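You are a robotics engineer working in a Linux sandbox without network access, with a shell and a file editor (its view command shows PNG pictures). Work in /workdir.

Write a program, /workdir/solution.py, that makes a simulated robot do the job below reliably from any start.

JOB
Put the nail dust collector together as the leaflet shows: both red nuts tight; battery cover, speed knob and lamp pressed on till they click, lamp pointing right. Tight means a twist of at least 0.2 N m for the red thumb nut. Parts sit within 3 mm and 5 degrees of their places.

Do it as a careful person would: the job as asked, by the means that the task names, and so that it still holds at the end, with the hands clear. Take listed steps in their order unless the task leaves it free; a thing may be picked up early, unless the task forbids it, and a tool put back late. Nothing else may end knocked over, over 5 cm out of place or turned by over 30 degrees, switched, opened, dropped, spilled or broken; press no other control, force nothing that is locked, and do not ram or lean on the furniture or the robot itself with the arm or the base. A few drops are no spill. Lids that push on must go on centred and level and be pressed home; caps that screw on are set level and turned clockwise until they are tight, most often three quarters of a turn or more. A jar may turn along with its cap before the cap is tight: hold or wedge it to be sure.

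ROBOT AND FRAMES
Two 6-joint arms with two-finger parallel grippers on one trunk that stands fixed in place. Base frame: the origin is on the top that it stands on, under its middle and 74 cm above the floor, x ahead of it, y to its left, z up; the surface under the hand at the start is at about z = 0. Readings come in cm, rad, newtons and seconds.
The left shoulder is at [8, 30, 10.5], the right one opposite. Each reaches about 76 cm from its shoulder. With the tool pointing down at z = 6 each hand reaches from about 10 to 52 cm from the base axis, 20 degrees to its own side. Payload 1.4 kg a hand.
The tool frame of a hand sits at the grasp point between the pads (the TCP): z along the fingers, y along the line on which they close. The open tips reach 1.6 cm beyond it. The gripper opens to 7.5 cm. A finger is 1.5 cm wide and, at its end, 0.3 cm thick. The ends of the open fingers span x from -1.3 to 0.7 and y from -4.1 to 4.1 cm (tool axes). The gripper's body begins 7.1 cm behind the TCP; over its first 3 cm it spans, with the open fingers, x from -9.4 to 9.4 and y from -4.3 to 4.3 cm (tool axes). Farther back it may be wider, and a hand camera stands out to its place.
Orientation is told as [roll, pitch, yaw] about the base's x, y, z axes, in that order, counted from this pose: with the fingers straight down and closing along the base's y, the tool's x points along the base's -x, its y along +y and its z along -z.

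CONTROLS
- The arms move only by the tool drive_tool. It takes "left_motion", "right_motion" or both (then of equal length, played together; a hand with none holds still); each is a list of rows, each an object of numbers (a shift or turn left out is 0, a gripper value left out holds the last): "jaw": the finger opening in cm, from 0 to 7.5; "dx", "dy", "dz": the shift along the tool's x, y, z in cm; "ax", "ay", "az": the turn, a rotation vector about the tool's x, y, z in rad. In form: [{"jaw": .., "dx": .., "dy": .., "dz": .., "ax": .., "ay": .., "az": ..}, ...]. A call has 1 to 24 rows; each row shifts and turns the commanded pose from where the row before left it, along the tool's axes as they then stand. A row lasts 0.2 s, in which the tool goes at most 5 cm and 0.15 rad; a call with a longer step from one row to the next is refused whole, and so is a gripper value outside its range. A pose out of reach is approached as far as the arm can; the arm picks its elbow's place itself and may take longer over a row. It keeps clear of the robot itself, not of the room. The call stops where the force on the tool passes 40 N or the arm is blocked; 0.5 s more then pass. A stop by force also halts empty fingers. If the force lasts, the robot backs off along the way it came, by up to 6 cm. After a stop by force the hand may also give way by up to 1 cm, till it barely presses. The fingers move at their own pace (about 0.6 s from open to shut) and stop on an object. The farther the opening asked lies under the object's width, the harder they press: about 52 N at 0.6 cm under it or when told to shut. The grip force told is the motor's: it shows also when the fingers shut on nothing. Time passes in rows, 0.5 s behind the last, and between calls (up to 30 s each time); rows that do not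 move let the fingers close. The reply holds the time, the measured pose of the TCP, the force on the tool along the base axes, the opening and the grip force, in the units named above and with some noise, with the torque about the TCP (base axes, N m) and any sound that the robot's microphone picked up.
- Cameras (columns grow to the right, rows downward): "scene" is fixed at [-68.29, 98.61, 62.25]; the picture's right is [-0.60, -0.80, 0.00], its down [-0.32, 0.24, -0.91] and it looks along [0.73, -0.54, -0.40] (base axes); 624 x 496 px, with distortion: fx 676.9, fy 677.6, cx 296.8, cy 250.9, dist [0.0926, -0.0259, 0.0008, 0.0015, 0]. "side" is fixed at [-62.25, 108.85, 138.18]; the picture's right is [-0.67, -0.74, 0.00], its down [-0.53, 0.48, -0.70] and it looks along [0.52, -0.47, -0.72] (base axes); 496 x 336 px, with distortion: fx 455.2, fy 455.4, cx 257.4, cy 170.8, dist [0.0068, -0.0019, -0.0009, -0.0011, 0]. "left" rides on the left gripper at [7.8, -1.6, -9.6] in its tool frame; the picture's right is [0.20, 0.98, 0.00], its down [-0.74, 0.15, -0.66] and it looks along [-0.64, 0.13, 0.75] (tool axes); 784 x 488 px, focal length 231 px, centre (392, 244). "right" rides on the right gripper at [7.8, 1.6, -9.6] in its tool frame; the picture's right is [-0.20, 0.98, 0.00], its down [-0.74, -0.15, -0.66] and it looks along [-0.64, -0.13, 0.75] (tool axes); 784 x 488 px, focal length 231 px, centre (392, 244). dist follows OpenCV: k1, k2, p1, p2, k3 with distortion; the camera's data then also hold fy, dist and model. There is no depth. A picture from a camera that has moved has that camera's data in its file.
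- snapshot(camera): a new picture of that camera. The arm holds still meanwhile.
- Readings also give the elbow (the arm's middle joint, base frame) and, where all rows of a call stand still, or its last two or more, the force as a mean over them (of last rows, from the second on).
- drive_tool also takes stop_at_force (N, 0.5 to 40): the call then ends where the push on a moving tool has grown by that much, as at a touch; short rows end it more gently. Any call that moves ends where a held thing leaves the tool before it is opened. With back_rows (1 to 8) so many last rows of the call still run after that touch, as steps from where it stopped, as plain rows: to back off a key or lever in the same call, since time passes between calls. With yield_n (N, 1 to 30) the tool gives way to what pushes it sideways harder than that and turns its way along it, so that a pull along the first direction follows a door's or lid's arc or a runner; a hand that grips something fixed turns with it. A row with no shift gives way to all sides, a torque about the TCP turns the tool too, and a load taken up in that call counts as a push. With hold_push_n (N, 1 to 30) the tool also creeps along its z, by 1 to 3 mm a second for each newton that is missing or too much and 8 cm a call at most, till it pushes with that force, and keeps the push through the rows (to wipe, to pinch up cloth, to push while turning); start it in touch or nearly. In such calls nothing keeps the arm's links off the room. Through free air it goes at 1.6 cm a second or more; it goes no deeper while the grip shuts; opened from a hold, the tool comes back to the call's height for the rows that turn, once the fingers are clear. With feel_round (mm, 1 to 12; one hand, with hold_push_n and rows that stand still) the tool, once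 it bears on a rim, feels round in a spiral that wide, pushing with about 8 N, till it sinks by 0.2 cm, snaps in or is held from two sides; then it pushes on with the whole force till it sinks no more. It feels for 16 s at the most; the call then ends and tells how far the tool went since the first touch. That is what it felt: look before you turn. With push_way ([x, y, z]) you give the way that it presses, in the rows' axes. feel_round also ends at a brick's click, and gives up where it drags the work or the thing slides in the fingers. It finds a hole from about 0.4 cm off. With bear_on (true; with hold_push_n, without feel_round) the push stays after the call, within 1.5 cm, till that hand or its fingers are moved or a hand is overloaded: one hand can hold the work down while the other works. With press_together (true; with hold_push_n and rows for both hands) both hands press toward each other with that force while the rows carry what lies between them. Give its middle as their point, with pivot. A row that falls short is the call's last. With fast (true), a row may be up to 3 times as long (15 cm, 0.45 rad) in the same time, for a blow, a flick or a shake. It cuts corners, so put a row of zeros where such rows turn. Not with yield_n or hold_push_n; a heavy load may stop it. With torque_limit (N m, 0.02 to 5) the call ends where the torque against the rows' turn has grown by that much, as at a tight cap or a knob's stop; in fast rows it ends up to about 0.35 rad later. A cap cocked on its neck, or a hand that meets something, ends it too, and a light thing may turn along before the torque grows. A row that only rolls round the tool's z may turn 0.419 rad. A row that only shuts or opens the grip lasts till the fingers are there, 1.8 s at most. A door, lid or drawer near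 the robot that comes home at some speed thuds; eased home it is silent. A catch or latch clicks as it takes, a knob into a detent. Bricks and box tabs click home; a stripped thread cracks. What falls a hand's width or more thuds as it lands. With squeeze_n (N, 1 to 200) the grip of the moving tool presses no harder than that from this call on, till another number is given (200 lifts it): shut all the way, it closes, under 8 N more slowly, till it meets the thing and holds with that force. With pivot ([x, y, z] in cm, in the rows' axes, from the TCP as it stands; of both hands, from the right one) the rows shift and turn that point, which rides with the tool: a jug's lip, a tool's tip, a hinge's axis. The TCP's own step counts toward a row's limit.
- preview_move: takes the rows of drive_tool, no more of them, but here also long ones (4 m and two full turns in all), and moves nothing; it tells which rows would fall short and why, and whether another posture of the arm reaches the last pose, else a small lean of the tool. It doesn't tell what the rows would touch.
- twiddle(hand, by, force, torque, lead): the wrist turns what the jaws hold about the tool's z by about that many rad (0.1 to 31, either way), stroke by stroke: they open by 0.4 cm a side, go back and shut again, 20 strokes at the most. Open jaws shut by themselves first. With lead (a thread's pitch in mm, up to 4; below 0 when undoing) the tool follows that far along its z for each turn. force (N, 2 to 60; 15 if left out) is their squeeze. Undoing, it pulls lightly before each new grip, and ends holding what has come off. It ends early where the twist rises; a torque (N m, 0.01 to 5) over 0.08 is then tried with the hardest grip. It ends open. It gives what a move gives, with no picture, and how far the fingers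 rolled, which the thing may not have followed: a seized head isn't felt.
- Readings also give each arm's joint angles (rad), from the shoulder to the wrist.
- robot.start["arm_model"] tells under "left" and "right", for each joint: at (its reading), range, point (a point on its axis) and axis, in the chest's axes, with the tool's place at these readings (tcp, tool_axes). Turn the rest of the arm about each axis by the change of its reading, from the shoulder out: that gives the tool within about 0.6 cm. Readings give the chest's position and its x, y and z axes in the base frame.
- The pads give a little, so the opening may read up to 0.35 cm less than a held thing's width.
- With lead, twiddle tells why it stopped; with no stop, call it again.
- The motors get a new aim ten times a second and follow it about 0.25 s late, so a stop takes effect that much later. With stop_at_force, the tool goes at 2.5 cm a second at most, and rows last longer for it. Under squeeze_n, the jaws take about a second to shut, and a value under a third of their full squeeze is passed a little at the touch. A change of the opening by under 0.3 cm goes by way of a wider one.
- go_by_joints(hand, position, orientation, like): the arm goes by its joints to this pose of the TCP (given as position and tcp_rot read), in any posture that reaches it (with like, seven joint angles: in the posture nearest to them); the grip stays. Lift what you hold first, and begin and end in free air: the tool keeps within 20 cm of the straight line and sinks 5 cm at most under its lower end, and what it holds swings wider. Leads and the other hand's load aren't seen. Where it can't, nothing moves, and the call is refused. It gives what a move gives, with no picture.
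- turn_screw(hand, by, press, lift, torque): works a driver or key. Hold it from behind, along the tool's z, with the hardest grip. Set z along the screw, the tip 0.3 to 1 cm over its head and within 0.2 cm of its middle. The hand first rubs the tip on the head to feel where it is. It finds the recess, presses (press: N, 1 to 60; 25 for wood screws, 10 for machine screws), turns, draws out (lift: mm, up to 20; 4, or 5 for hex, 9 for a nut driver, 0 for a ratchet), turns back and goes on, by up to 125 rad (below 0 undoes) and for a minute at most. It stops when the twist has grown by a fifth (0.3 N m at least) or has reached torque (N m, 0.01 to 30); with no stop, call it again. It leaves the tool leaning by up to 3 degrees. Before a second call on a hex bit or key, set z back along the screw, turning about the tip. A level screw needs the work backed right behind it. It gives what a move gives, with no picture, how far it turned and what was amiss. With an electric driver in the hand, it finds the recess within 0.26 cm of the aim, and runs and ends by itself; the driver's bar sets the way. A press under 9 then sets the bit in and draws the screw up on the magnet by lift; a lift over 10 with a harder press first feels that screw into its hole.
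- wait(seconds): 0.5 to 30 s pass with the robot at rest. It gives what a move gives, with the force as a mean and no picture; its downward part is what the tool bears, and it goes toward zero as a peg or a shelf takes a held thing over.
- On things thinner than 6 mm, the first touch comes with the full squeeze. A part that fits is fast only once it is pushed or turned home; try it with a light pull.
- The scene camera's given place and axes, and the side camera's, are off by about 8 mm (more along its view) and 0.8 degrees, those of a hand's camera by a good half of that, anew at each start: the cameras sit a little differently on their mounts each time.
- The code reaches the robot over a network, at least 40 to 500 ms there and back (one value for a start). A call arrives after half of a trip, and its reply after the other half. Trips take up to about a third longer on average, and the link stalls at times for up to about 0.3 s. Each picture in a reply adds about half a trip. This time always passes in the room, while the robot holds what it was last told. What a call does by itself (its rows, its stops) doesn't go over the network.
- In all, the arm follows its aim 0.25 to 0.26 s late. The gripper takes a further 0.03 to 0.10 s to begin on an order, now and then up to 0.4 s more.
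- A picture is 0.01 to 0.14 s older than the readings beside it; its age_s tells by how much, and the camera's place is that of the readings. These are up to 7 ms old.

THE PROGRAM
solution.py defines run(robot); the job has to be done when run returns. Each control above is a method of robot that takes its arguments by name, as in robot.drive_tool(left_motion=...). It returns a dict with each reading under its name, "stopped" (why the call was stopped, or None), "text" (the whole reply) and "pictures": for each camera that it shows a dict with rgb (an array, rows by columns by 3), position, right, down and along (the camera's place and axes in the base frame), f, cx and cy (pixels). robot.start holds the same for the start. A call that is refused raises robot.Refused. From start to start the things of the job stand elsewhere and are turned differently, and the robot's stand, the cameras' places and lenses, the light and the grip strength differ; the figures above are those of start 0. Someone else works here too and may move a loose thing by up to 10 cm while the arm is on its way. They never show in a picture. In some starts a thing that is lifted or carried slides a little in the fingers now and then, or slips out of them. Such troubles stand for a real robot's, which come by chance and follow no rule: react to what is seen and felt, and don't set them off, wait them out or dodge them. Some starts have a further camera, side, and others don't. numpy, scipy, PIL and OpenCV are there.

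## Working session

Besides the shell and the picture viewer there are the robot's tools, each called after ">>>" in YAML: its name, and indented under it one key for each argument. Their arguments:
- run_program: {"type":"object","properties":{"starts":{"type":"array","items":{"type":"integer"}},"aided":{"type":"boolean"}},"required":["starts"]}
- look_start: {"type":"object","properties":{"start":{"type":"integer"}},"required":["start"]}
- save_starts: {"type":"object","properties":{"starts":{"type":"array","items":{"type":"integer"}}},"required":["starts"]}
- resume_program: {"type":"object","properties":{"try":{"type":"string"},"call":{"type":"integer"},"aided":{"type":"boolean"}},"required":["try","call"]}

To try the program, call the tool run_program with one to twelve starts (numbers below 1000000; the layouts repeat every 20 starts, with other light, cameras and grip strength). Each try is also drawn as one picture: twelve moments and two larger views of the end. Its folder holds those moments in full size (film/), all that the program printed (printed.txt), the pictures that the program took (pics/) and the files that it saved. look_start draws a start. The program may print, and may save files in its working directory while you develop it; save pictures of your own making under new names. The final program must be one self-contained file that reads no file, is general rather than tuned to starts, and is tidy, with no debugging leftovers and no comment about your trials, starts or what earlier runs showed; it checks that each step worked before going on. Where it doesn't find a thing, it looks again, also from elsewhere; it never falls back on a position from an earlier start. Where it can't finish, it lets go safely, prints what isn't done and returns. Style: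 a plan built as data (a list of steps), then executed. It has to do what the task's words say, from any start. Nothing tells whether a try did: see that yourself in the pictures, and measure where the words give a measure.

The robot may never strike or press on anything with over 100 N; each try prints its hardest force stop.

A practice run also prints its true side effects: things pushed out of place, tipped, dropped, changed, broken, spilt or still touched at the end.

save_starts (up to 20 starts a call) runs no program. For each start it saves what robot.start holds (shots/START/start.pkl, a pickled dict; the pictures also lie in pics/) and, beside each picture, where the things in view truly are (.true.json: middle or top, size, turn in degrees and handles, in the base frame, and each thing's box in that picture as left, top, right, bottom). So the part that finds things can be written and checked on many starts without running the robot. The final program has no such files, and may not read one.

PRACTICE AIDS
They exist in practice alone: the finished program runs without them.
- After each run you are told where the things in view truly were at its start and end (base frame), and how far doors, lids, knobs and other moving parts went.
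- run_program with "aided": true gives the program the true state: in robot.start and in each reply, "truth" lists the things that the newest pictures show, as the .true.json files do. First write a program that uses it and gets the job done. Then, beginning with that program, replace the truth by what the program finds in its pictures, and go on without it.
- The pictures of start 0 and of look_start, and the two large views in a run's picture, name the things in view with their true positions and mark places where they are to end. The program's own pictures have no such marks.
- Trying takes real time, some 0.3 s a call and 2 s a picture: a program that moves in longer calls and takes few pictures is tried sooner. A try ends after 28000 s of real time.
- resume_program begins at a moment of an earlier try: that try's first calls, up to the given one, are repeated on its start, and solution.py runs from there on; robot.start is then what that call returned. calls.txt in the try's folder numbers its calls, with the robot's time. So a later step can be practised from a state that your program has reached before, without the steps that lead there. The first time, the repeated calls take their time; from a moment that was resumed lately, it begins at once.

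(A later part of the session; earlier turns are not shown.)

```bash
cd /workdir && wc src/*; cat src/k_*.py src/l_*.py
```

```text
   95   349  2716 src/a_geometry.py
   64   454  3018 src/b_kinematics.py
  225  1368 10971 src/c_shapes.py
  166  1202  8777 src/d_arm.py
  205  1306 10725 src/e_vision.py
  228  1392 11652 src/f_scene.py
   77   465  4374 src/g_finder.py
  103   652  5011 src/h_parts.py
  208  1345 11224 src/i_planner.py
  106   620  5417 src/j_driver.py
  420  2249 20860 src/k_job.py
   56   158  1649 src/l_plan.py
 1953 11560 96394 total


# ---------------------------------------------------------------- the job

SURVEY = ([(0, 30, 29, 0.3, 0, 0), (-1.1, 22, 25, 0.19, 0, 0)]
          + [(swing, 20, 30.5, 0.41, -0.55, 1.57) for swing in (-1.3, -0.65, 0, 0.65, 1.3)]
          + [(1.1, 22, 25, 0.19, 0, 0)]
          + [(swing, 34, 31, 0.42, 0.55, -1.57) for swing in (1.4, 0.8, 0.2, -0.4, -1.0)])
LOOKOUTS = np.array([posture(swing, reach, 27, 0.32, -0.35 * spin, spin)
                     for swing, reach, spin in lattice(np.linspace(-1.75, 1.75, 11), (16, 26, 36), (-1.5, 0, 1.5))])
MAX_LEAD = np.array([0.55, 0.55, 1.5 * DEG])
LIGHT_SQUEEZE, FULL_SQUEEZE = 20, 200
PUSHES = (7, 11, 16, 22)
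SNUG, TIGHT, VERY_TIGHT = 0.15, 0.31, 0.44
GRIPPED = spread([0.12, 0.03, 0.09], 1.2)
MAX_TURNS, MAX_PECKS = 10, 30


class Missing(Trouble):
    """A thing is not where it should be."""

    def __init__(self, thing, complaint="is not where it should be"):
        super().__init__("the %s %s" % (thing.name, complaint))
        self.thing = thing


class Job:
    """The skills that the plan's steps are made of."""

    def __init__(self, robot):
        self.arms = [Arm(hand, robot.start) for hand in SIDES]
        self.housing, self.leaflet = Thing("housing", housing_shape()), Thing("leaflet", leaflet_shape())
        self.parts = {part.name: part for part in make_parts()}
        self.scene = Scene(self.arms, [self.housing, self.leaflet, *self.parts.values()])
        self.planner, self.driver = Planner(self.scene), Driver(robot, self.arms)
        self.pressed = set()

    # Looking

    def survey(self):
        self.driver.move({arm: posture(arm.aim[0], 34, 29, 0.35, *arm.aim[4:]) for arm in self.arms})
        views = []
        for stop in SURVEY:
            self.driver.move({arm: posture(*stop) for arm in self.arms}, still=1)
            views += [self.driver.picture(arm) for arm in self.arms]
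        for arm in self.arms:
            calibrate_mount([view for view in views if view.arm is arm])
        self.scene.calibrate(views)
        for things in ([self.housing], [self.leaflet], self.parts.values()):
            self.find(things, views)
        self.planner.footholds += [thing.pose[Y, 3] for thing in self.scene.known()]
        self.driver.move({arm: arm.parked for arm in self.arms})

    def find(self, things, views, area=TABLE):
        """Seeks the things in these pictures; what has been seen standing before may also have fallen over."""
        aside = [other for other in self.scene.things if other in things or other.carrier in things]
        chart = Chart(views, [(other.shape, other.pose) for other in self.scene.known(aside)], area)
        for thing in things:
            stances = [(np.eye(4), thing.period)]
            if thing.local is not None:
                stances += [(stance, 2 * np.pi) for stance in thing.shape.toppled(thing.period)]
            thing.found, poses = False, []
            for stance in stances:
                free = (pose for pose in chart.candidates(thing.shape, *stance)
                        if self.planner.room_at(apply(pose, thing.shape.spots), self.scene.carried(thing)).min() > 0)
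                poses += itertools.islice(free, 3)
            thing.found = self.locate(thing, views, poses) > 0.28
        for view in views:
            self.scene.observe(view, self.scene.known())

    def locate(self, thing, views, poses=()):
        """Puts a thing where it fits best: at one of these poses on the table, or on or near its seat; tells how well."""
        guesses = [(1, pose, on_table(pose) + (thing is self.leaflet) * spread([2, 0, 0], 0), None) for pose in poses]
        if thing.carrier is self.housing:
            guesses += [(1, thing.pose, LOOSE, self.housing), (1.1, self.nearest_seat(thing), SEATED, self.housing)]
        tried = [(favour, *self.scene.try_out(thing, views, *guess)) for favour, *guess in guesses]
        if not tried:
            return 0
        _, fit, guess = max(tried, key=lambda option: option[0] * option[1])
        self.scene.put(thing, *guess)
        DEV(self, thing, "FOUND", np.array([t[1] for t in tried]), thing.pose[:3, 3], thing.fallen)
        return fit

    def look(self, arm, *wanted, least=RECOGNISED):
        """Takes a picture in which the wanted things have to match at least so well, unless something hides them."""
        view = self.driver.picture(arm)
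        matches = self.scene.observe(view, self.scene.known([self.leaflet, *self.scene.carried(self.scene.other(arm))]))
        arm.nudge, arm.nudged_at = view.nudge, view.joints
        for thing in wanted:
            if matches.get(thing, 1) <= least:
                raise Missing(thing)
        return view

    def look_over(self, points, count, but=()):
        """Pictures from the lookouts of the empty hands that together show these points best."""
        bodies = [(thing.shape, thing.pose) for thing in self.scene.known(but)]
        stops = [(arm, joints) for arm in self.arms if not self.scene.carried(arm)
                 for joints in LOOKOUTS[self.planner.room(arm, LOOKOUTS, MAX_JAW) > 2]]
        shown = np.array([self.driver.outlook(*stop).shows(points, bodies) for stop in stops])
        chosen = []
        for _ in range(count):
            chosen.append(shown.sum(1).argmax())
            shown *= np.where(shown[chosen[-1]] > 0, 0.4, 1)
            shown[chosen[-1]] = 0
        views = []
        for arm, joints in (stops[k] for k in sorted(set(chosen))):
            self.travel(arm, joints)
            views.append(self.look(arm))
        return views

    def search(self, thing):
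        """Looks for a thing from new places: round where it was last, and then all over the table."""
        areas = [(TABLE, 14)]
        if thing.found:
            areas.insert(0, (thing.pose[:2, 3] + np.array([[-1], [1]]) * (13 + thing.shape.radius), 4))
        for area, count in areas:
            self.find([thing], self.look_over(lattice(*np.linspace(*area, 3 * count).T, [1]), count, [thing]), area)
            if thing.found:
                return
        raise Trouble("the %s is nowhere to be seen" % thing.name)

    def nearest_seat(self, part):
        seats = self.housing.pose @ part.seat @ part.twins
        return seats[norm(to_twist(inv(seats) @ part.pose)[:, 3:]).argmin()]

    def judge(self, part):
        """Decides whether a part sits on its seat; if so, it is from then on a landmark of the housing."""
        seat = self.nearest_seat(part)
        x, y, *_, yaw = to_twist(inv(seat) @ part.pose)
        rise = apply(part.pose - seat, part.shape.outline)[:, Z].max()
        seated = np.hypot(x, y) < 0.7 and -1 < rise < part.home + 0.17 and (abs(yaw) < 4 * DEG or part.period == ROUND)
        DEV(self, part, "JUDGE", off(self, part) / _U, round(rise, 2), seated)
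        if seated:
            doubt = spread([0.07, 0.07, 0.03 + 0.5 * (rise > 0.4)], [0.2, 0.2, 0.6])
            self.scene.put(part, seat @ turn(Z, yaw), doubt, self.housing)
        part.seated = seated

    def clicked(self, part):
        """Whether the last sound from the part's catch was that of its taking."""
        sounds = [sound for sound, at in self.driver.clicks
                  if part is min(self.pressed, key=lambda other: norm((self.housing.pose @ other.seat)[:3, 3] - at))]
        return sounds[-1:] == ["snap"]

    # Moving

    def travel(self, arm, joints, short=0):
        """Moves an arm to a posture, or to so many cm short of it, with the other arm out of the way."""
        if joints is not arm.parked:
            self.park(self.scene.other(arm))
        postures, paces = self.planner.route(arm, joints)
        far = norm(arm.motor_pose(postures)[:, :3, 3] - arm.motor_pose(joints)[:3, 3]) >= short
        if far[1:].any():
            end = np.flatnonzero(far)[-1] + 1
            self.driver.move({arm: postures[:end]}, pace=paces[:end])

    def park(self, arm):
        if norm(arm.joints - arm.parked) > 0.05:
            self.travel(arm, arm.parked)

    def jaws(self, arm, opening, **options):
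        self.driver.call("drive_tool", **{arm.hand + "_motion": [{"jaw": float(opening)}]}, **options)

    # Handling

    @staticmethod
    def holds(arm, part):
        return arm.squeeze > 8 and part.grip.width - 0.5 < arm.gap < 1.1 * part.grip.width + 0.3

    def check_grip(self, arm, part):
        if not self.holds(arm, part):
            raise Missing(part)

    def grasp(self, arm, part, grip, roll=0.0):
        """Brings the fingers round a part and shuts them; if they meet anything else, they let go where they are."""
        part.grip, expected = grip, part.pose
        self.travel(arm, arm.joints_for(grip.ways(arm, part.pose, roll)[1]), short=8)
        self.jaws(arm, grip.opening(WIDE))
        self.look(arm, part, least=0.3)
        self.travel(arm, arm.joints_for(grip.ways(arm, part.pose, roll)[1]))
        self.scene.unsettle(part, on_table(part.pose) / 50)
        self.look(arm, part, least=0.4)
        if norm(apply(part.pose - expected, part.shape.spots)).max() > 1.1:
            raise Missing(part)
        self.driver.glide(arm, raised(part.pose @ grip.rolled(roll), 0.1))
        self.look(arm)
        self.driver.settle(arm, part.pose @ grip.rolled(roll), 0.12)
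        self.jaws(arm, 0, squeeze_n=FULL_SQUEEZE)
        if not self.holds(arm, part):
            self.let_go(arm, part)
            raise Missing(part)

    def pick(self, arm, part, grip, roll):
        """Lifts a part; in a hand that leans sideways it may stay level or lean along."""
        self.grasp(arm, part, grip, roll)
        halfway = grip.rolled(roll / 2) @ inv(grip.pose)
        doubt = (1 + 18 * abs(roll)) * carried_over(GRIPPED, grip.pose @ PADS) + np.outer(*[to_twist(halfway)] * 2)
        held = inv(arm.pose) @ part.pose @ halfway
        self.scene.put(part, arm.pose @ shift(y=-(held @ grip.pose @ PADS)[Y, 3]) @ held, doubt, arm)
        self.driver.glide(arm, arm.eased(raised(arm.pose, 2)))
        self.check_grip(arm, part)
        self.look(arm, part)

    def let_go(self, arm, part):
        self.driver.follow({arm: arm.joints})
        self.jaws(arm, max(part.grip.opening(NARROW), min(arm.gap + NARROW, MAX_JAW)))
        self.driver.glide(arm, arm.eased(part.pose @ part.grip.standoff @ inv(part.pose) @ arm.pose))

    def set_down(self, arm, part, pose):
        self.travel(arm, arm.joints_for(raised(pose, HOVER) @ inv(part.local)))
        self.look(arm)
        self.driver.follow({arm: self.driver.line(arm, raised(pose, -0.35) @ inv(part.local))}, pace=0.1)
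        self.scene.put(part, pose, FLAT / 2)
        self.let_go(arm, part)
        self.look(arm, part)

    def put_aside(self, arm, part):
        self.set_down(arm, part, self.planner.resting_place(arm, part, [(0, arm, part.grip)]))

    def fetch(self, part):
        """Gets the part into a hand that can mount it, if need be by way of the table; returns its place in the housing."""
        for thing in (self.housing, part):
            if not thing.found:
                self.search(thing)
        mountings = self.planner.mountings(part, self.housing.pose @ part.seat)
        detour, roll = mountings[0][0] + DETOUR, 0
        for _ in range(3):
            if part.carrier not in self.arms:
                options = [(min(cost, detour), *how) for cost, *how in mountings]
                if part.fallen:
                    options = [(0, arm, grip) for arm in self.arms for grip in part.steep_grips]
                _, arm, grip, roll = self.planner.picking(part, part.pose, options)
                if arm is None:
                    raise Trouble("the %s or its seat is out of reach" % part.name)
                DEV(self, part, "PICK", arm.hand, round(grip.tilt / DEG), round(roll / DEG), grip.width)
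                self.pick(arm, part, grip, roll)
            arm, part.grip = part.carrier, replace(part.grip, pose=inv(part.local))
            cost, pose = self.planner.placing(arm, part, self.housing.pose @ part.seat @ part.twins, part.grip)
            if cost < detour + 1.5 and abs(part.local[Y, Z]) < 0.1 and abs(roll) < 0.15 and part.grip.tilt < 42 * DEG:
                return inv(self.housing.pose) @ pose
            DEV(self, part, "RELAY", cost, detour)
            self.set_down(arm, part, self.planner.resting_place(arm, part, mountings))
        raise Trouble("no grip on the %s suits its seat" % part.name)

    def insert(self, arm, part, place):
        """Lowers the part into its place, trying the likeliest spot left whenever it lands on a rim; tells whether it is in."""
        spots = lattice(*[np.linspace(-0.4, 0.4, 21)] * 2) - 0.04 * (place @ inv(part.local))[:2, X]
        chances = (1 + (norm(spots - spots.mean(0)) / 0.18) ** 2) ** -2
        lead, lag, lift, pecks = np.zeros(3), 0.1, [], 0

        def at(level):
            x, y, yaw = np.r_[spots[chances.argmax()], 0] + lead
            return arm.joints_for(self.housing.pose @ shift(x, y, level - lag) @ place @ turn(Z, yaw) @ inv(part.local))

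        def offset():
            pose = inv(self.housing.pose) @ part.pose
            return np.r_[(pose - place)[:3, 3], to_twist(inv(place) @ pose)[5]]

        self.scene.unsettle(self.housing, FLAT / 100)
        for short in (8, 0):
            self.travel(arm, at(part.travel + HOVER), short)
            self.check_grip(arm, part)
            self.scene.unsettle(part, part.looseness / 100)
            self.look(arm, self.housing, part)
        for _ in range(2 * MAX_PECKS):
            before, spot = offset()[Z], spots[chances.argmax()]
            engaged = before < part.travel - 0.4
            level = before - (0.5 if engaged else 0.38)
            self.driver.follow({arm: lift + [at(level)]}, pace=0.1)
            self.check_grip(arm, part)
            blocked, lift = before - 0.12 < offset()[Z] < part.travel + 0.4, []
            if blocked and pecks % 4 == 0:
                self.scene.unsettle(part, part.looseness / 100)
                self.look(arm)
            x, y, height, yaw = offset()
            DEV(self, part, "ins", offset() / [1, 1, 1, DEG], spot, lead / [1, 1, DEG], round(lag, 2), blocked)
            if blocked and height < part.home - max(0.14 - 0.02 * pecks, 0):
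                return True
            if blocked and pecks == MAX_PECKS:
                return engaged and height < 2 * part.home
            if height > part.travel + 0.4:
                lag = np.clip(lag + 0.7 * (height - level), -0.5, 0.8)
            if blocked or not engaged:
                lead = np.clip(lead + 0.55 * (np.r_[spot, 0] - [x, y, yaw]), -MAX_LEAD, MAX_LEAD)
            if blocked:
                for tried, weight in (((x, y), 0.8), (spot, 0.25)):
                    chances *= 1 - weight * np.exp(-(norm(spots - tried) / (0.07 + 0.003 * pecks)) ** 2)
                lift, pecks = [at(height + 0.65)], pecks + 1
        return False

    def mount(self, part):
        """Fetches the part and puts it in; if it does not go in, it is laid down to be sought and gripped anew."""
        place = self.fetch(part)
        if not self.insert(part.carrier, part, place):
            self.put_aside(part.carrier, part)
            raise Missing(part, "does not go in")
        return part.carrier

    def regrip(self, part):
        _, arm, grip, _ = self.planner.picking(part, part.pose, [(0, arm, grip) for arm in self.arms for grip in part.grips])
        if arm is None:
            raise Trouble("the %s is out of reach" % part.name)
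        self.grasp(arm, part, grip)
        return arm

    def release(self, arm, part):
        """Lets go of a mounted part and checks that it sits."""
        seat = self.nearest_seat(part)
        self.scene.put(part, raised(seat, max(min((part.pose - seat)[Z, 3], part.home - 0.28), 0)), SEATED, self.housing)
        self.let_go(arm, part)
        self.look(arm, self.housing, part)
        self.judge(part)
        if not part.seated:
            raise Missing(part)

    def screw(self, arm, way):
        """Makes a stroke, step by step while the nut resists and else with a light grip; tells whether it is tight."""
        torques = [0]
        for k, joints in enumerate(way):
            self.driver.follow({arm: joints})
            torques.append(arm.torque[Z])
            if torques[-1] > VERY_TIGHT or min(torques[-4:]) > TIGHT:
                return True
            if torques[-1] < SNUG:
                self.driver.follow({arm: way[k:]}, jaw=0, squeeze_n=LIGHT_SQUEEZE)
                break
        return False

    def recover(self, trouble):
        """Frees the hands of what they do not hold, shuns the place of a hindrance, and looks for a missing thing."""
        lost = [trouble.thing] if isinstance(trouble, Missing) else []
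        for arm in self.arms:
            for part in self.scene.carried(arm):
                self.jaws(arm, 0, squeeze_n=FULL_SQUEEZE)
                if not self.holds(arm, part):
                    self.scene.put(part, part.pose, LOOSE, self.housing)
                    lost = [part]
            if not self.scene.carried(arm) and arm.squeeze > 3:
                self.jaws(arm, min(arm.gap + NARROW, MAX_JAW))
        if isinstance(trouble, Hindered):
            self.park(trouble.arm)
            trouble.arm.blocked = np.vstack([trouble.arm.blocked, trouble.joints])
        for thing in lost:
            if thing.carrier in self.arms:
                self.scene.unsettle(thing, 6 * LOOSE)
                self.look(thing.carrier)
            else:
                self.search(thing)
                if thing is not self.housing:
                    self.judge(thing)

    def withdraw(self):
        """Puts down what the hands still hold and parks them."""
        for arm in self.arms:
            for part in self.scene.carried(arm):
                self.put_aside(arm, part)
            self.park(arm)

    # The kinds of step

    def place(self, part):
        if not part.seated:
            self.release(self.mount(part), part)

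    def press_on(self, part):
        self.pressed.add(part)
        if part.seated and self.clicked(part):
            return
        arm = self.regrip(part) if part.seated else self.mount(part)
        for force in PUSHES:
            if not self.clicked(part):
                lever = (inv(arm.pose) @ part.pose)[:3, 3]
                self.driver.follow({arm: arm.joints + windup(arm.joints, lever, force)}, pace=0.2)
                DEV(self, part, "push", force)
        self.release(arm, part)
        if not self.clicked(part):
            raise Trouble("the %s has not clicked" % part.name)

    def tighten(self, part):
        """Turns a nut down stroke by stroke till it is tight."""
        def tools(angles, level):
            return self.housing.pose @ part.seat @ shift(z=level) @ turn(Z, angles) @ grip.pose

        self.place(part)
        arm, angles = max(((arm, self.planner.stroke(arm, part, self.housing.pose @ part.seat)) for arm in self.arms),
                          key=lambda option: len(option[1]))
        if len(angles) < 4:
            raise Trouble("there is no room to turn the %s" % part.name)
        DEV(self, part, "stroke", arm.hand, angles[[0, -1]] / DEG)
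        grip = part.grip = part.grips[0]
        now = angles.mean()
        self.travel(arm, arm.joints_for(grip.standoff @ tools(now, 0.8)))
        self.jaws(arm, grip.opening(WIDE))
        self.look(arm, self.housing, part)
        self.driver.glide(arm, tools(now, 0.3))
        for stroke in range(int(MAX_TURNS * 2 * np.pi / np.ptp(angles))):
            self.jaws(arm, grip.opening(NARROW))
            self.driver.move({arm: arm.joints_for(tools(np.linspace(now, angles[0], 12), 0.25))})
            if stroke % 3 == 0:
                self.scene.unsettle(part, spread([0.02, 0.02, 0.15], 1))
                self.look(arm)
            self.driver.settle(arm, tools(angles[0], 0.25), 0.17)
            self.jaws(arm, 0, squeeze_n=FULL_SQUEEZE)
            self.check_grip(arm, part)
            if self.screw(arm, arm.joints_for(tools(angles[1:], 0.1))):
                self.scene.put(part, self.housing.pose @ part.seat, SEATED, self.housing)
                return self.release(arm, part)
            now = angles[-1]
            DEV(self, part, "stroke", stroke, arm.torque, arm.squeeze)
        raise Trouble("the %s does not get tight" % part.name)

    def inspect(self, *parts):
        """Makes sure that these parts are still on, putting back what has come off."""
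        for part in parts:
            (self.press_on if part in self.pressed else self.place)(part)
        views = self.look_over(np.vstack([apply(part.pose, part.shape.spots) for part in parts]), 3, parts)
        for part in parts:
            fit = self.locate(part, views)
            self.judge(part)
            if not part.seated or fit < 0.12:
                raise Missing(part)


# ---------------------------------------------------------------- the plan

ATTEMPTS = 12
MISHAPS = (Trouble, ValueError, LookupError, ArithmeticError, cv2.error)
PLAN = [
    (Job.survey,),
    (Job.place, "fan"),
    (Job.place, "first nut"),
    (Job.tighten, "first nut"),
    (Job.place, "second nut"),
    (Job.tighten, "second nut"),
    (Job.place, "filter"),
    (Job.place, "grille"),
    (Job.place, "battery"),
    (Job.press_on, "battery cover"),
    (Job.press_on, "speed knob"),
    (Job.place, "wrist rest"),
    (Job.press_on, "lamp"),
    (Job.place, "brush"),
    (Job.inspect, "grille", "battery cover", "speed knob", "wrist rest", "lamp", "brush"),
    (Job.withdraw,),
]


def describe(step):
    return ("%s %s" % (step[0].__name__.replace("_", " "), ", ".join(step[1:]))).strip()


def perform(job, step):
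    """Does a step, recovering from trouble and trying again; tells whether it worked."""
    skill, *names = step
    trouble = None
    for _ in range(ATTEMPTS):
        try:
            if trouble:
                job.recover(trouble)
            skill(job, *(job.parts[name] for name in names))
            return True
        except MISHAPS as error:
            print("%s: %s" % (describe(step), error))
            trouble = error
    return False


def run(robot):
    job = Job(robot)
    for number, step in enumerate(PLAN):
        if not perform(job, step):
            with suppress(*MISHAPS):
                job.recover(None)
            perform(job, PLAN[-1])
            print("Not done:", "; ".join(map(describe, PLAN[number:])))
            return
    print("The dust collector is put together.")
```

```bash
cd /workdir && ls runs/046_start153/pics/*.png | sed 's/.*\///' | tr '\n' ' ' | cut -c1-1500; echo; grep -n snapshot runs/046_start153/calls.txt | awk '{print NR":"$1":"$2}' | sed -n 26,70p | tr '\n' ' '; cat src/j_driver.py src/h_parts.py
```

```text
000_left.png 000_right.png 000_scene.png 000_side.png 004_left.png 005_right.png 007_left.png 008_right.png 011_left.png 012_right.png 014_left.png 015_right.png 018_left.png 019_right.png 021_left.png 022_right.png 025_left.png 026_right.png 028_left.png 029_right.png 032_left.png 033_right.png 035_left.png 036_right.png 039_left.png 040_right.png 042_left.png 043_right.png 046_left.png 047_right.png 053_right.png 055_right.png 058_right.png 062_right.png 066_right.png 068_right.png 075_right.png 082_right.png 091_right.png 095_right.png 097_right.png 099_right.png 106_right.png 109_right.png 111_right.png 121_right.png 127_right.png 135_right.png 139_left.png 143_right.png 147_right.png 149_right.png 154_left.png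 156_left.png 159_left.png 161_left.png 163_left.png 166_right.png 168_right.png 171_right.png 173_right.png 175_right.png 179_right.png 181_right.png 185_right.png 187_right.png 191_left.png 193_left.png 195_left.png 197_left.png 200_left.png 203_right.png 205_right.png 207_right.png 209_right.png 212_right.png 215_right.png 217_right.png 221_right.png 223_right.png 228_left.png 230_left.png 232_left.png 234_left.png 237_left.png 240_right.png 242_right.png 244_right.png 246_right.png 250_right.png 252_right.png 254_right.png 257_right.png 259_right.png 264_left.png 266_left.png 268_left.png 270_left.png 272_left.png 276_right.png 278_right.png 280_right.png 282_right.png 285_right.png 287_right.png 290_right.png 293_right.png 295_right.png 299_left.png 301_left.pn

26:40:40:47.5 27:44:44:89.0 28:46:46:91.7 29:48:48:93.8 30:52:52:97.7 31:55:55:105.2 32:57:57:108.3 33:63:63:114.4 34:68:68:124.2 35:76:76:134.8 36:79:79:145.3 37:81:81:148.1 38:83:83:150.3 39:89:89:156.0 40:91:91:161.7 41:93:93:164.7 42:102:102:172.8 43:107:107:182.5 44:114:114:193.8 45:117:117:206.6 46:120:120:215.4 47:123:123:223.8 48:125:125:226.3 49:129:129:246.4 50:131:131:250.6 51:133:133:253.7 52:135:135:257.0 53:137:137:260.2 54:140:140:263.7 55:142:142:266.0 56:144:144:270.1 57:146:146:274.6 58:148:148:278.7 59:151:151:287.2 60:153:153:293.0 61:156:156:300.4 62:158:158:304.5 63:161:161:324.6 64:163:163:328.8 65:165:165:332.0 66:167:167:335.4 67:169:169:338.5 68:172:172:342.0 69:174:174:344.2 70:176:176:348.3 # ---------------------------------------------------------------- moving

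ROW_KEYS = ("dx", "dy", "dz", "ax", "ay", "az")
ROWS_PER_CALL = 24
HAND_LENGTH = 25


class Hindered(Trouble):
    """An arm did not get where it was sent."""

    def __init__(self, arm, reason):
        super().__init__("the %s arm was held up (%s)" % (arm.hand, reason))
        self.arm, self.joints = arm, arm.joints


class Driver:
    """Turns wished-for postures into calls to the robot and keeps the arms' readings current."""

    def __init__(self, robot, arms):
        self.robot, self.arms = robot, arms
        self.clicks = []

    def call(self, control, **arguments):
        try:
            reply = getattr(self.robot, control)(**arguments)
        except self.robot.Refused as refusal:
            raise Trouble("%s was refused: %s" % (control, refusal)) from refusal
        for arm in self.arms:
            arm.note(reply)
            if arm.hand + "_motion" in arguments:
                self.clicks += [(sound, arm.pose[:3, 3]) for sound in re.findall("snap|pop", str(reply.get("heard")))]
        return reply

    def picture(self, arm):
        return View(arm, self.robot.snapshot(camera=arm.hand)["pictures"][arm.hand], self.arms)

    def outlook(self, arm, joints):
        """A stand-in view that tells what would show from this posture."""
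        moved = copy(arm)
        moved.joints = joints
        return View(moved, self.robot.start["pictures"][arm.hand], [moved])

    def follow(self, ways, pace=1.0, jaw=None, still=0, **options):
        """Leads each arm from its aim through its postures, easing in and out; returns what stopped it, if anything."""
        timed = {}
        for arm, postures in ways.items():
            knots = np.vstack([arm.aim, postures])
            if np.isnan(knots).any():
                raise Trouble("a pose is out of the %s arm's reach" % arm.hand)
            dense = np.vstack([knots[0], *np.linspace(knots[:-1], knots[1:], 11, axis=1)[:, 1:]])
            tools = arm.motor_pose(dense)
            steps = to_twist(inv(tools[:-1]) @ tools[1:])
            rows = np.max([norm(steps[:, :3]) / 4, norm(steps[:, 3:]) / 0.14, abs(np.diff(dense, axis=0)).max(1) / 0.16], 0)
            timed[arm] = dense, np.r_[0, np.cumsum(rows / np.repeat(pace * np.ones(len(knots) - 1), 10) + 1e-9)]
        count = int(np.ceil(max(clock[-1] for _, clock in timed.values())))
        shares = np.cumsum([0, 0.5] + [1] * (count - 1) + [0.5, 0.2] if count > 1 else [0, 1])
        motions, passed = {}, {}
        for arm, (dense, clock) in timed.items():
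            passed[arm] = np.transpose([np.interp(shares / shares[-1] * clock[-1], clock, joint) for joint in dense.T])
            tools = arm.motor_pose(passed[arm])
            motions[arm] = [dict(zip(ROW_KEYS, row)) for row in to_twist(inv(tools[:-1]) @ tools[1:]).tolist()] + [{}] * still
            if jaw is not None:
                motions[arm][0]["jaw"] = float(jaw)
        for first in range(0, len(shares) - 1 + still, ROWS_PER_CALL):
            for arm in ways:
                for arm.aim in passed[arm][first:first + ROWS_PER_CALL + 1]:
                    arm.pass_through(np.clip(arm.passed, arm.aim - STICKING, arm.aim + STICKING))
            reply = self.call("drive_tool", **options,
                              **{arm.hand + "_motion": rows[first:first + ROWS_PER_CALL] for arm, rows in motions.items()})
            shortfalls = re.findall(r"short by ([\d.]+) cm and ([\d.]+) rad", reply["text"])
            if reply["stopped"] or any(float(cm) + HAND_LENGTH * float(rad) > 0.6 for cm, rad in shortfalls):
                for arm in ways:
                    arm.aim = arm.joints
                return reply["stopped"] or "the robot goes no farther"
        return None

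    def move(self, ways, **options):
        """The same through free air, where it is trouble to be stopped or to lag behind."""
        reason = self.follow(ways, **options)
        for arm in ways:
            lag = to_twist(inv(arm.motor_pose(arm.joints)) @ arm.motor_pose(arm.aim))
            arm.aim = np.clip(arm.aim, arm.joints - 2 * STICKING, arm.joints + 2 * STICKING)
            if reason or norm(lag[:3]) + HAND_LENGTH * norm(lag[3:]) > 3.2:
                raise Hindered(arm, reason or "it lags behind")

    @staticmethod
    def line(arm, tool):
        """Postures along the straight line from the arm's aim to this true pose."""
        start = arm.tool_at(arm.aim)
        return arm.joints_for(start @ from_twist(np.linspace(0, 1, 7)[1:, None] * to_twist(inv(start) @ tool)))

    def glide(self, arm, tool):
        self.move({arm: self.line(arm, tool)}, pace=0.4)

    def settle(self, arm, tool, tolerance):
        """Corrects for the joints' friction till the fingertips lie where this pose puts them, ever less strictly.

        The fold of a nearly straight arm is left alone, since it hardly moves the tool and upsets the height.
        """
        for tries in range(10):
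            if norm((arm.pose - tool)[:3] @ [0, 0, TIP, 1] * [1, 1, 0.7]) < max(tolerance, 0.05 * tries):
                break
            wanted = arm.joints_for(tool)
            wanted -= FOLDING * (wanted - arm.joints)[2] * np.clip((1.1 - wanted[2]) / 0.3, 0, 1)
            aim = arm.aim + 0.8 * (wanted - arm.joints)
            self.move({arm: np.clip(aim, wanted - 1.5 * STICKING, wanted + 1.5 * STICKING)})


# ---------------------------------------------------------------- the parts

TILTS = np.array([0, 7, 14, 21, 28, 34, 39, -8, -16, -24, -32, -39]) * DEG
STEEP_TILTS = np.array([45, 52, 59, -45, -52]) * DEG
ROLLS = np.array([0, 6, -6, 11, -11, 16, -16, 21, -21]) * DEG
HOVER = 1.2
WIDE, NARROW = 1.8, 0.9


@dataclass
class Grip:
    """The tool's pose on a part, the shift by which the hand comes and goes, and the widths that it grips and passes."""
    pose: np.ndarray
    standoff: np.ndarray
    width: float
    girth: float

    @property
    def tilt(self):
        return np.arccos(min(-self.pose[Z, Z], 1))

    @property
    def toll(self):
        return 2 * self.tilt + 1 / (MAX_JAW - self.width)

    def opening(self, spare):
        return min(self.girth + spare, MAX_JAW)

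    def turned(self, twin):
        return replace(self, pose=twin @ self.pose, standoff=twin @ self.standoff @ inv(twin))

    def rolled(self, rolls):
        """The tool's pose on the part with the hand leaning sideways."""
        return shift(z=0.35 * self.width * np.sin(np.abs(rolls))) @ self.pose @ shift(z=1) @ turn(X, rolls) @ shift(z=-1)

    def ways(self, arm, poses, rolls=0.0):
        """Pairs of tool poses, on the part and at the standoff, for a part at these poses."""
        return np.stack([poses @ self.rolled(rolls), arm.eased(poses @ self.standoff @ self.rolled(rolls))], -3)


def grips_on(shape, tilts, width, height, degrees=(0,), back=0, corner=0.63):
    """The grips with the tips at this height, closing at these angles from y, that keep the hand off the shape.

    Gripping `back` from the middle brings the near end of a long part into the camera's view.
    Leaning tips keep that height as far as `corner` from their middle.
    """
    def clearance(poses, gap):
        return min(solid.distance(apply(inv(poses @ at), above).reshape(-1, 3), 1).min(initial=1)
                   for solid, at in hand_solids(gap))

    grips, above = [], shape.points[shape.points[:, Z] > height + 4]
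    for tilt, way in lattice(tilts, np.radians(degrees)):
        tips = turn(Z, way) @ shift(-back, 0, height + corner * abs(np.sin(tilt)))
        pose = tips @ turn(Y, -tilt) @ DOWN @ shift(0.15, 0, -TIP)
        if PALM.distance(apply(inv(pose), shape.points), 1).min() < 0.4:
            continue
        ahead, up = 0, shape.points[:, Z].max() - height + HOVER
        if tilt in STEEP_TILTS:
            ahead, up = -4.5 * np.sin(tilt), 4.5 * np.cos(tilt)
        elif len(above):
            ahead, up = (-3.3, 5) if np.cos(way) > 0.6 else (3.3, 2.5)
        for girth in width + np.arange(4):
            grip = Grip(pose, shift(ahead * np.cos(way), ahead * np.sin(way), up), width, girth)
            way_out = np.linspace(pose, grip.standoff @ pose, 6)
            if clearance(pose, width) > 0.12 and clearance(way_out, grip.opening(NARROW)) > 0.75:
                grips.append(grip)
                break
    return grips


class Part(Thing):
    """A loose part: how it may be gripped and where it goes in the housing.

    It looks the same after a turn by `period`. It starts to engage `travel` above its seat,
    and it is in once it has sunk below `home`. Its steep grips serve to stand it up if it has fallen over.
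    """

    def __init__(self, name, shape, period, seat, travel, home, *holds):
        super().__init__(name, shape, period)
        self.seat, self.travel, self.home = shift(*seat), travel, home
        self.twins = turn(Z, np.arange(0, 2 * np.pi - 1e-6, period))
        self.grips = [grip for hold in holds for grip in grips_on(shape, TILTS, *hold)]
        self.steep_grips = grips_on(shape, STEEP_TILTS, *holds[0])
        self.grip = None


def make_parts():
    half, whole, ear_top = np.pi, 2 * np.pi, FLOOR + 2.4
    return [
        Part("filter", filter_shape(), half, (*WELL, LEDGE), DECK - LEDGE, 0.55, (1.0, 1.45), (4.86, 1.45, [90])),
        Part("grille", grille_shape(), half, (*WELL, REBATE), DECK - REBATE, 0.26, (0.86, 0.65), (3.9, 0.65, [90])),
        Part("fan", fan_shape(), half, (*WELL, FLOOR), STUD_TOP - FLOOR - 2.03, 0.28, (3.58, 2.7, range(0, 180, 15))),
        Part("battery cover", cover_shape(), half, (*BAY, DECK), 1.3, 0.6, (4.42, 0.55, [90])),
        Part("battery", battery_shape(), half, (*BAY, BAY_FLOOR), DECK - BAY_FLOOR, 0.45, (3.6, 1.3, [90]), (6.92, 1.3)),
        Part("brush", brush_shape(), ROUND, (*BRUSH_HOLE, BAY_FLOOR), DECK - BAY_FLOOR, 0.45, (3.58, 4.2)),
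        Part("wrist rest", rest_shape(), half, (0, REST_PINS[0][1], DECK), 0.81, 0.35, (4.74, 0.8, [0], 3)),
        Part("speed knob", knob_shape(), ROUND, (*SHAFT, DECK + 0.05), 1.0, 0.6, (2.6, 0.5)),
        Part("first nut", nut_shape(), ROUND, (*STUDS[0], ear_top), STUD_TOP - ear_top, 0.88, (2.52, 0.5)),
        Part("second nut", nut_shape(), ROUND, (*STUDS[1], ear_top), STUD_TOP - ear_top, 0.88, (2.52, 0.5)),
        Part("lamp", lamp_shape(), whole, (*LAMP_PIN, DECK + 0.05), 1.0, 0.6, (2.22, 2.1, range(0, 360, 15), 0, 0.3)),
    ]
```

View /workdir/runs/046_start153/film.png

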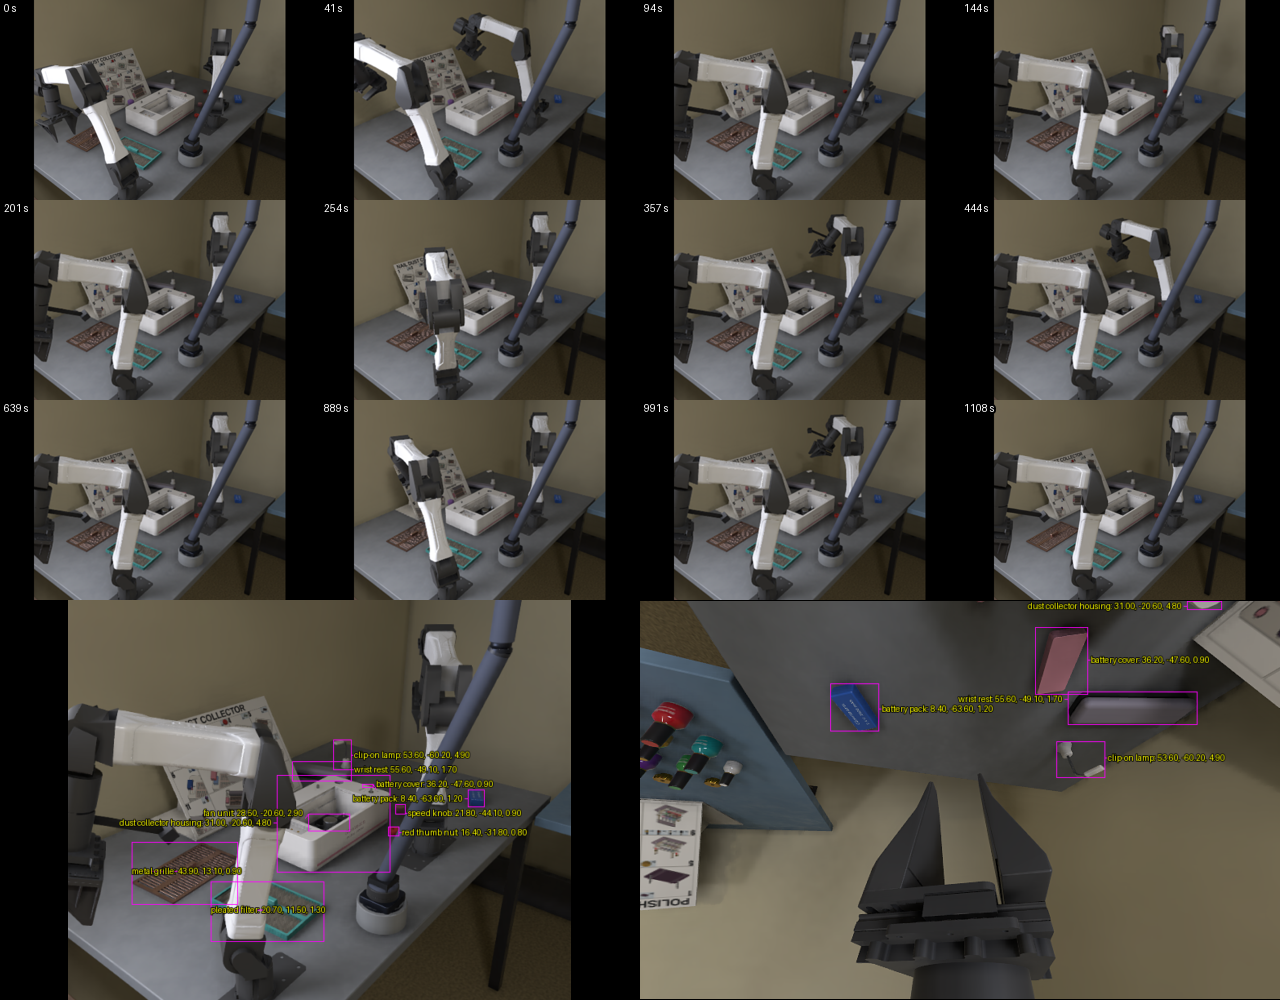

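```bash
cd /workdir && cat > m3.py <<'E'
import sys,glob,cv2,numpy as np
run,start=sys.argv[1],sys.argv[2]
ns=sys.argv[3].split(',')
x0,y0,x1,y1=map(int,sys.argv[4].split(',')) if len(sys.argv)>4 else (0,0,784,488)
cols=int(sys.argv[5]) if len(sys.argv)>5 else 3
W=1800//cols;H=W*(y1-y0)//(x1-x0)
ims=[]
for n in ns:
    f=glob.glob(f'runs/{run}_start{start}/pics/{int(n):03d}_[lr]*.png')[0]
    im=cv2.resize(cv2.imread(f)[y0:y1,x0:x1],(W,H),interpolation=cv2.INTER_CUBIC);im=(255*(im/255)**0.75).astype(np.uint8);cv2.putText(im,f.split('/')[-1][:-4],(3,14),0,.5,(0,255,255),1);ims.append(im)
while len(ims)%cols: ims.append(ims[0]*0)
cv2.imwrite('v/a.png',np.vstack([np.hstack(ims[i:i+cols]) for i in range(0,len(ims),cols)]))
E
python m3.py 046 153 99,106,109,111,121,127,135,143,147 242,130,542,340 3
```

```text
(no output)
```

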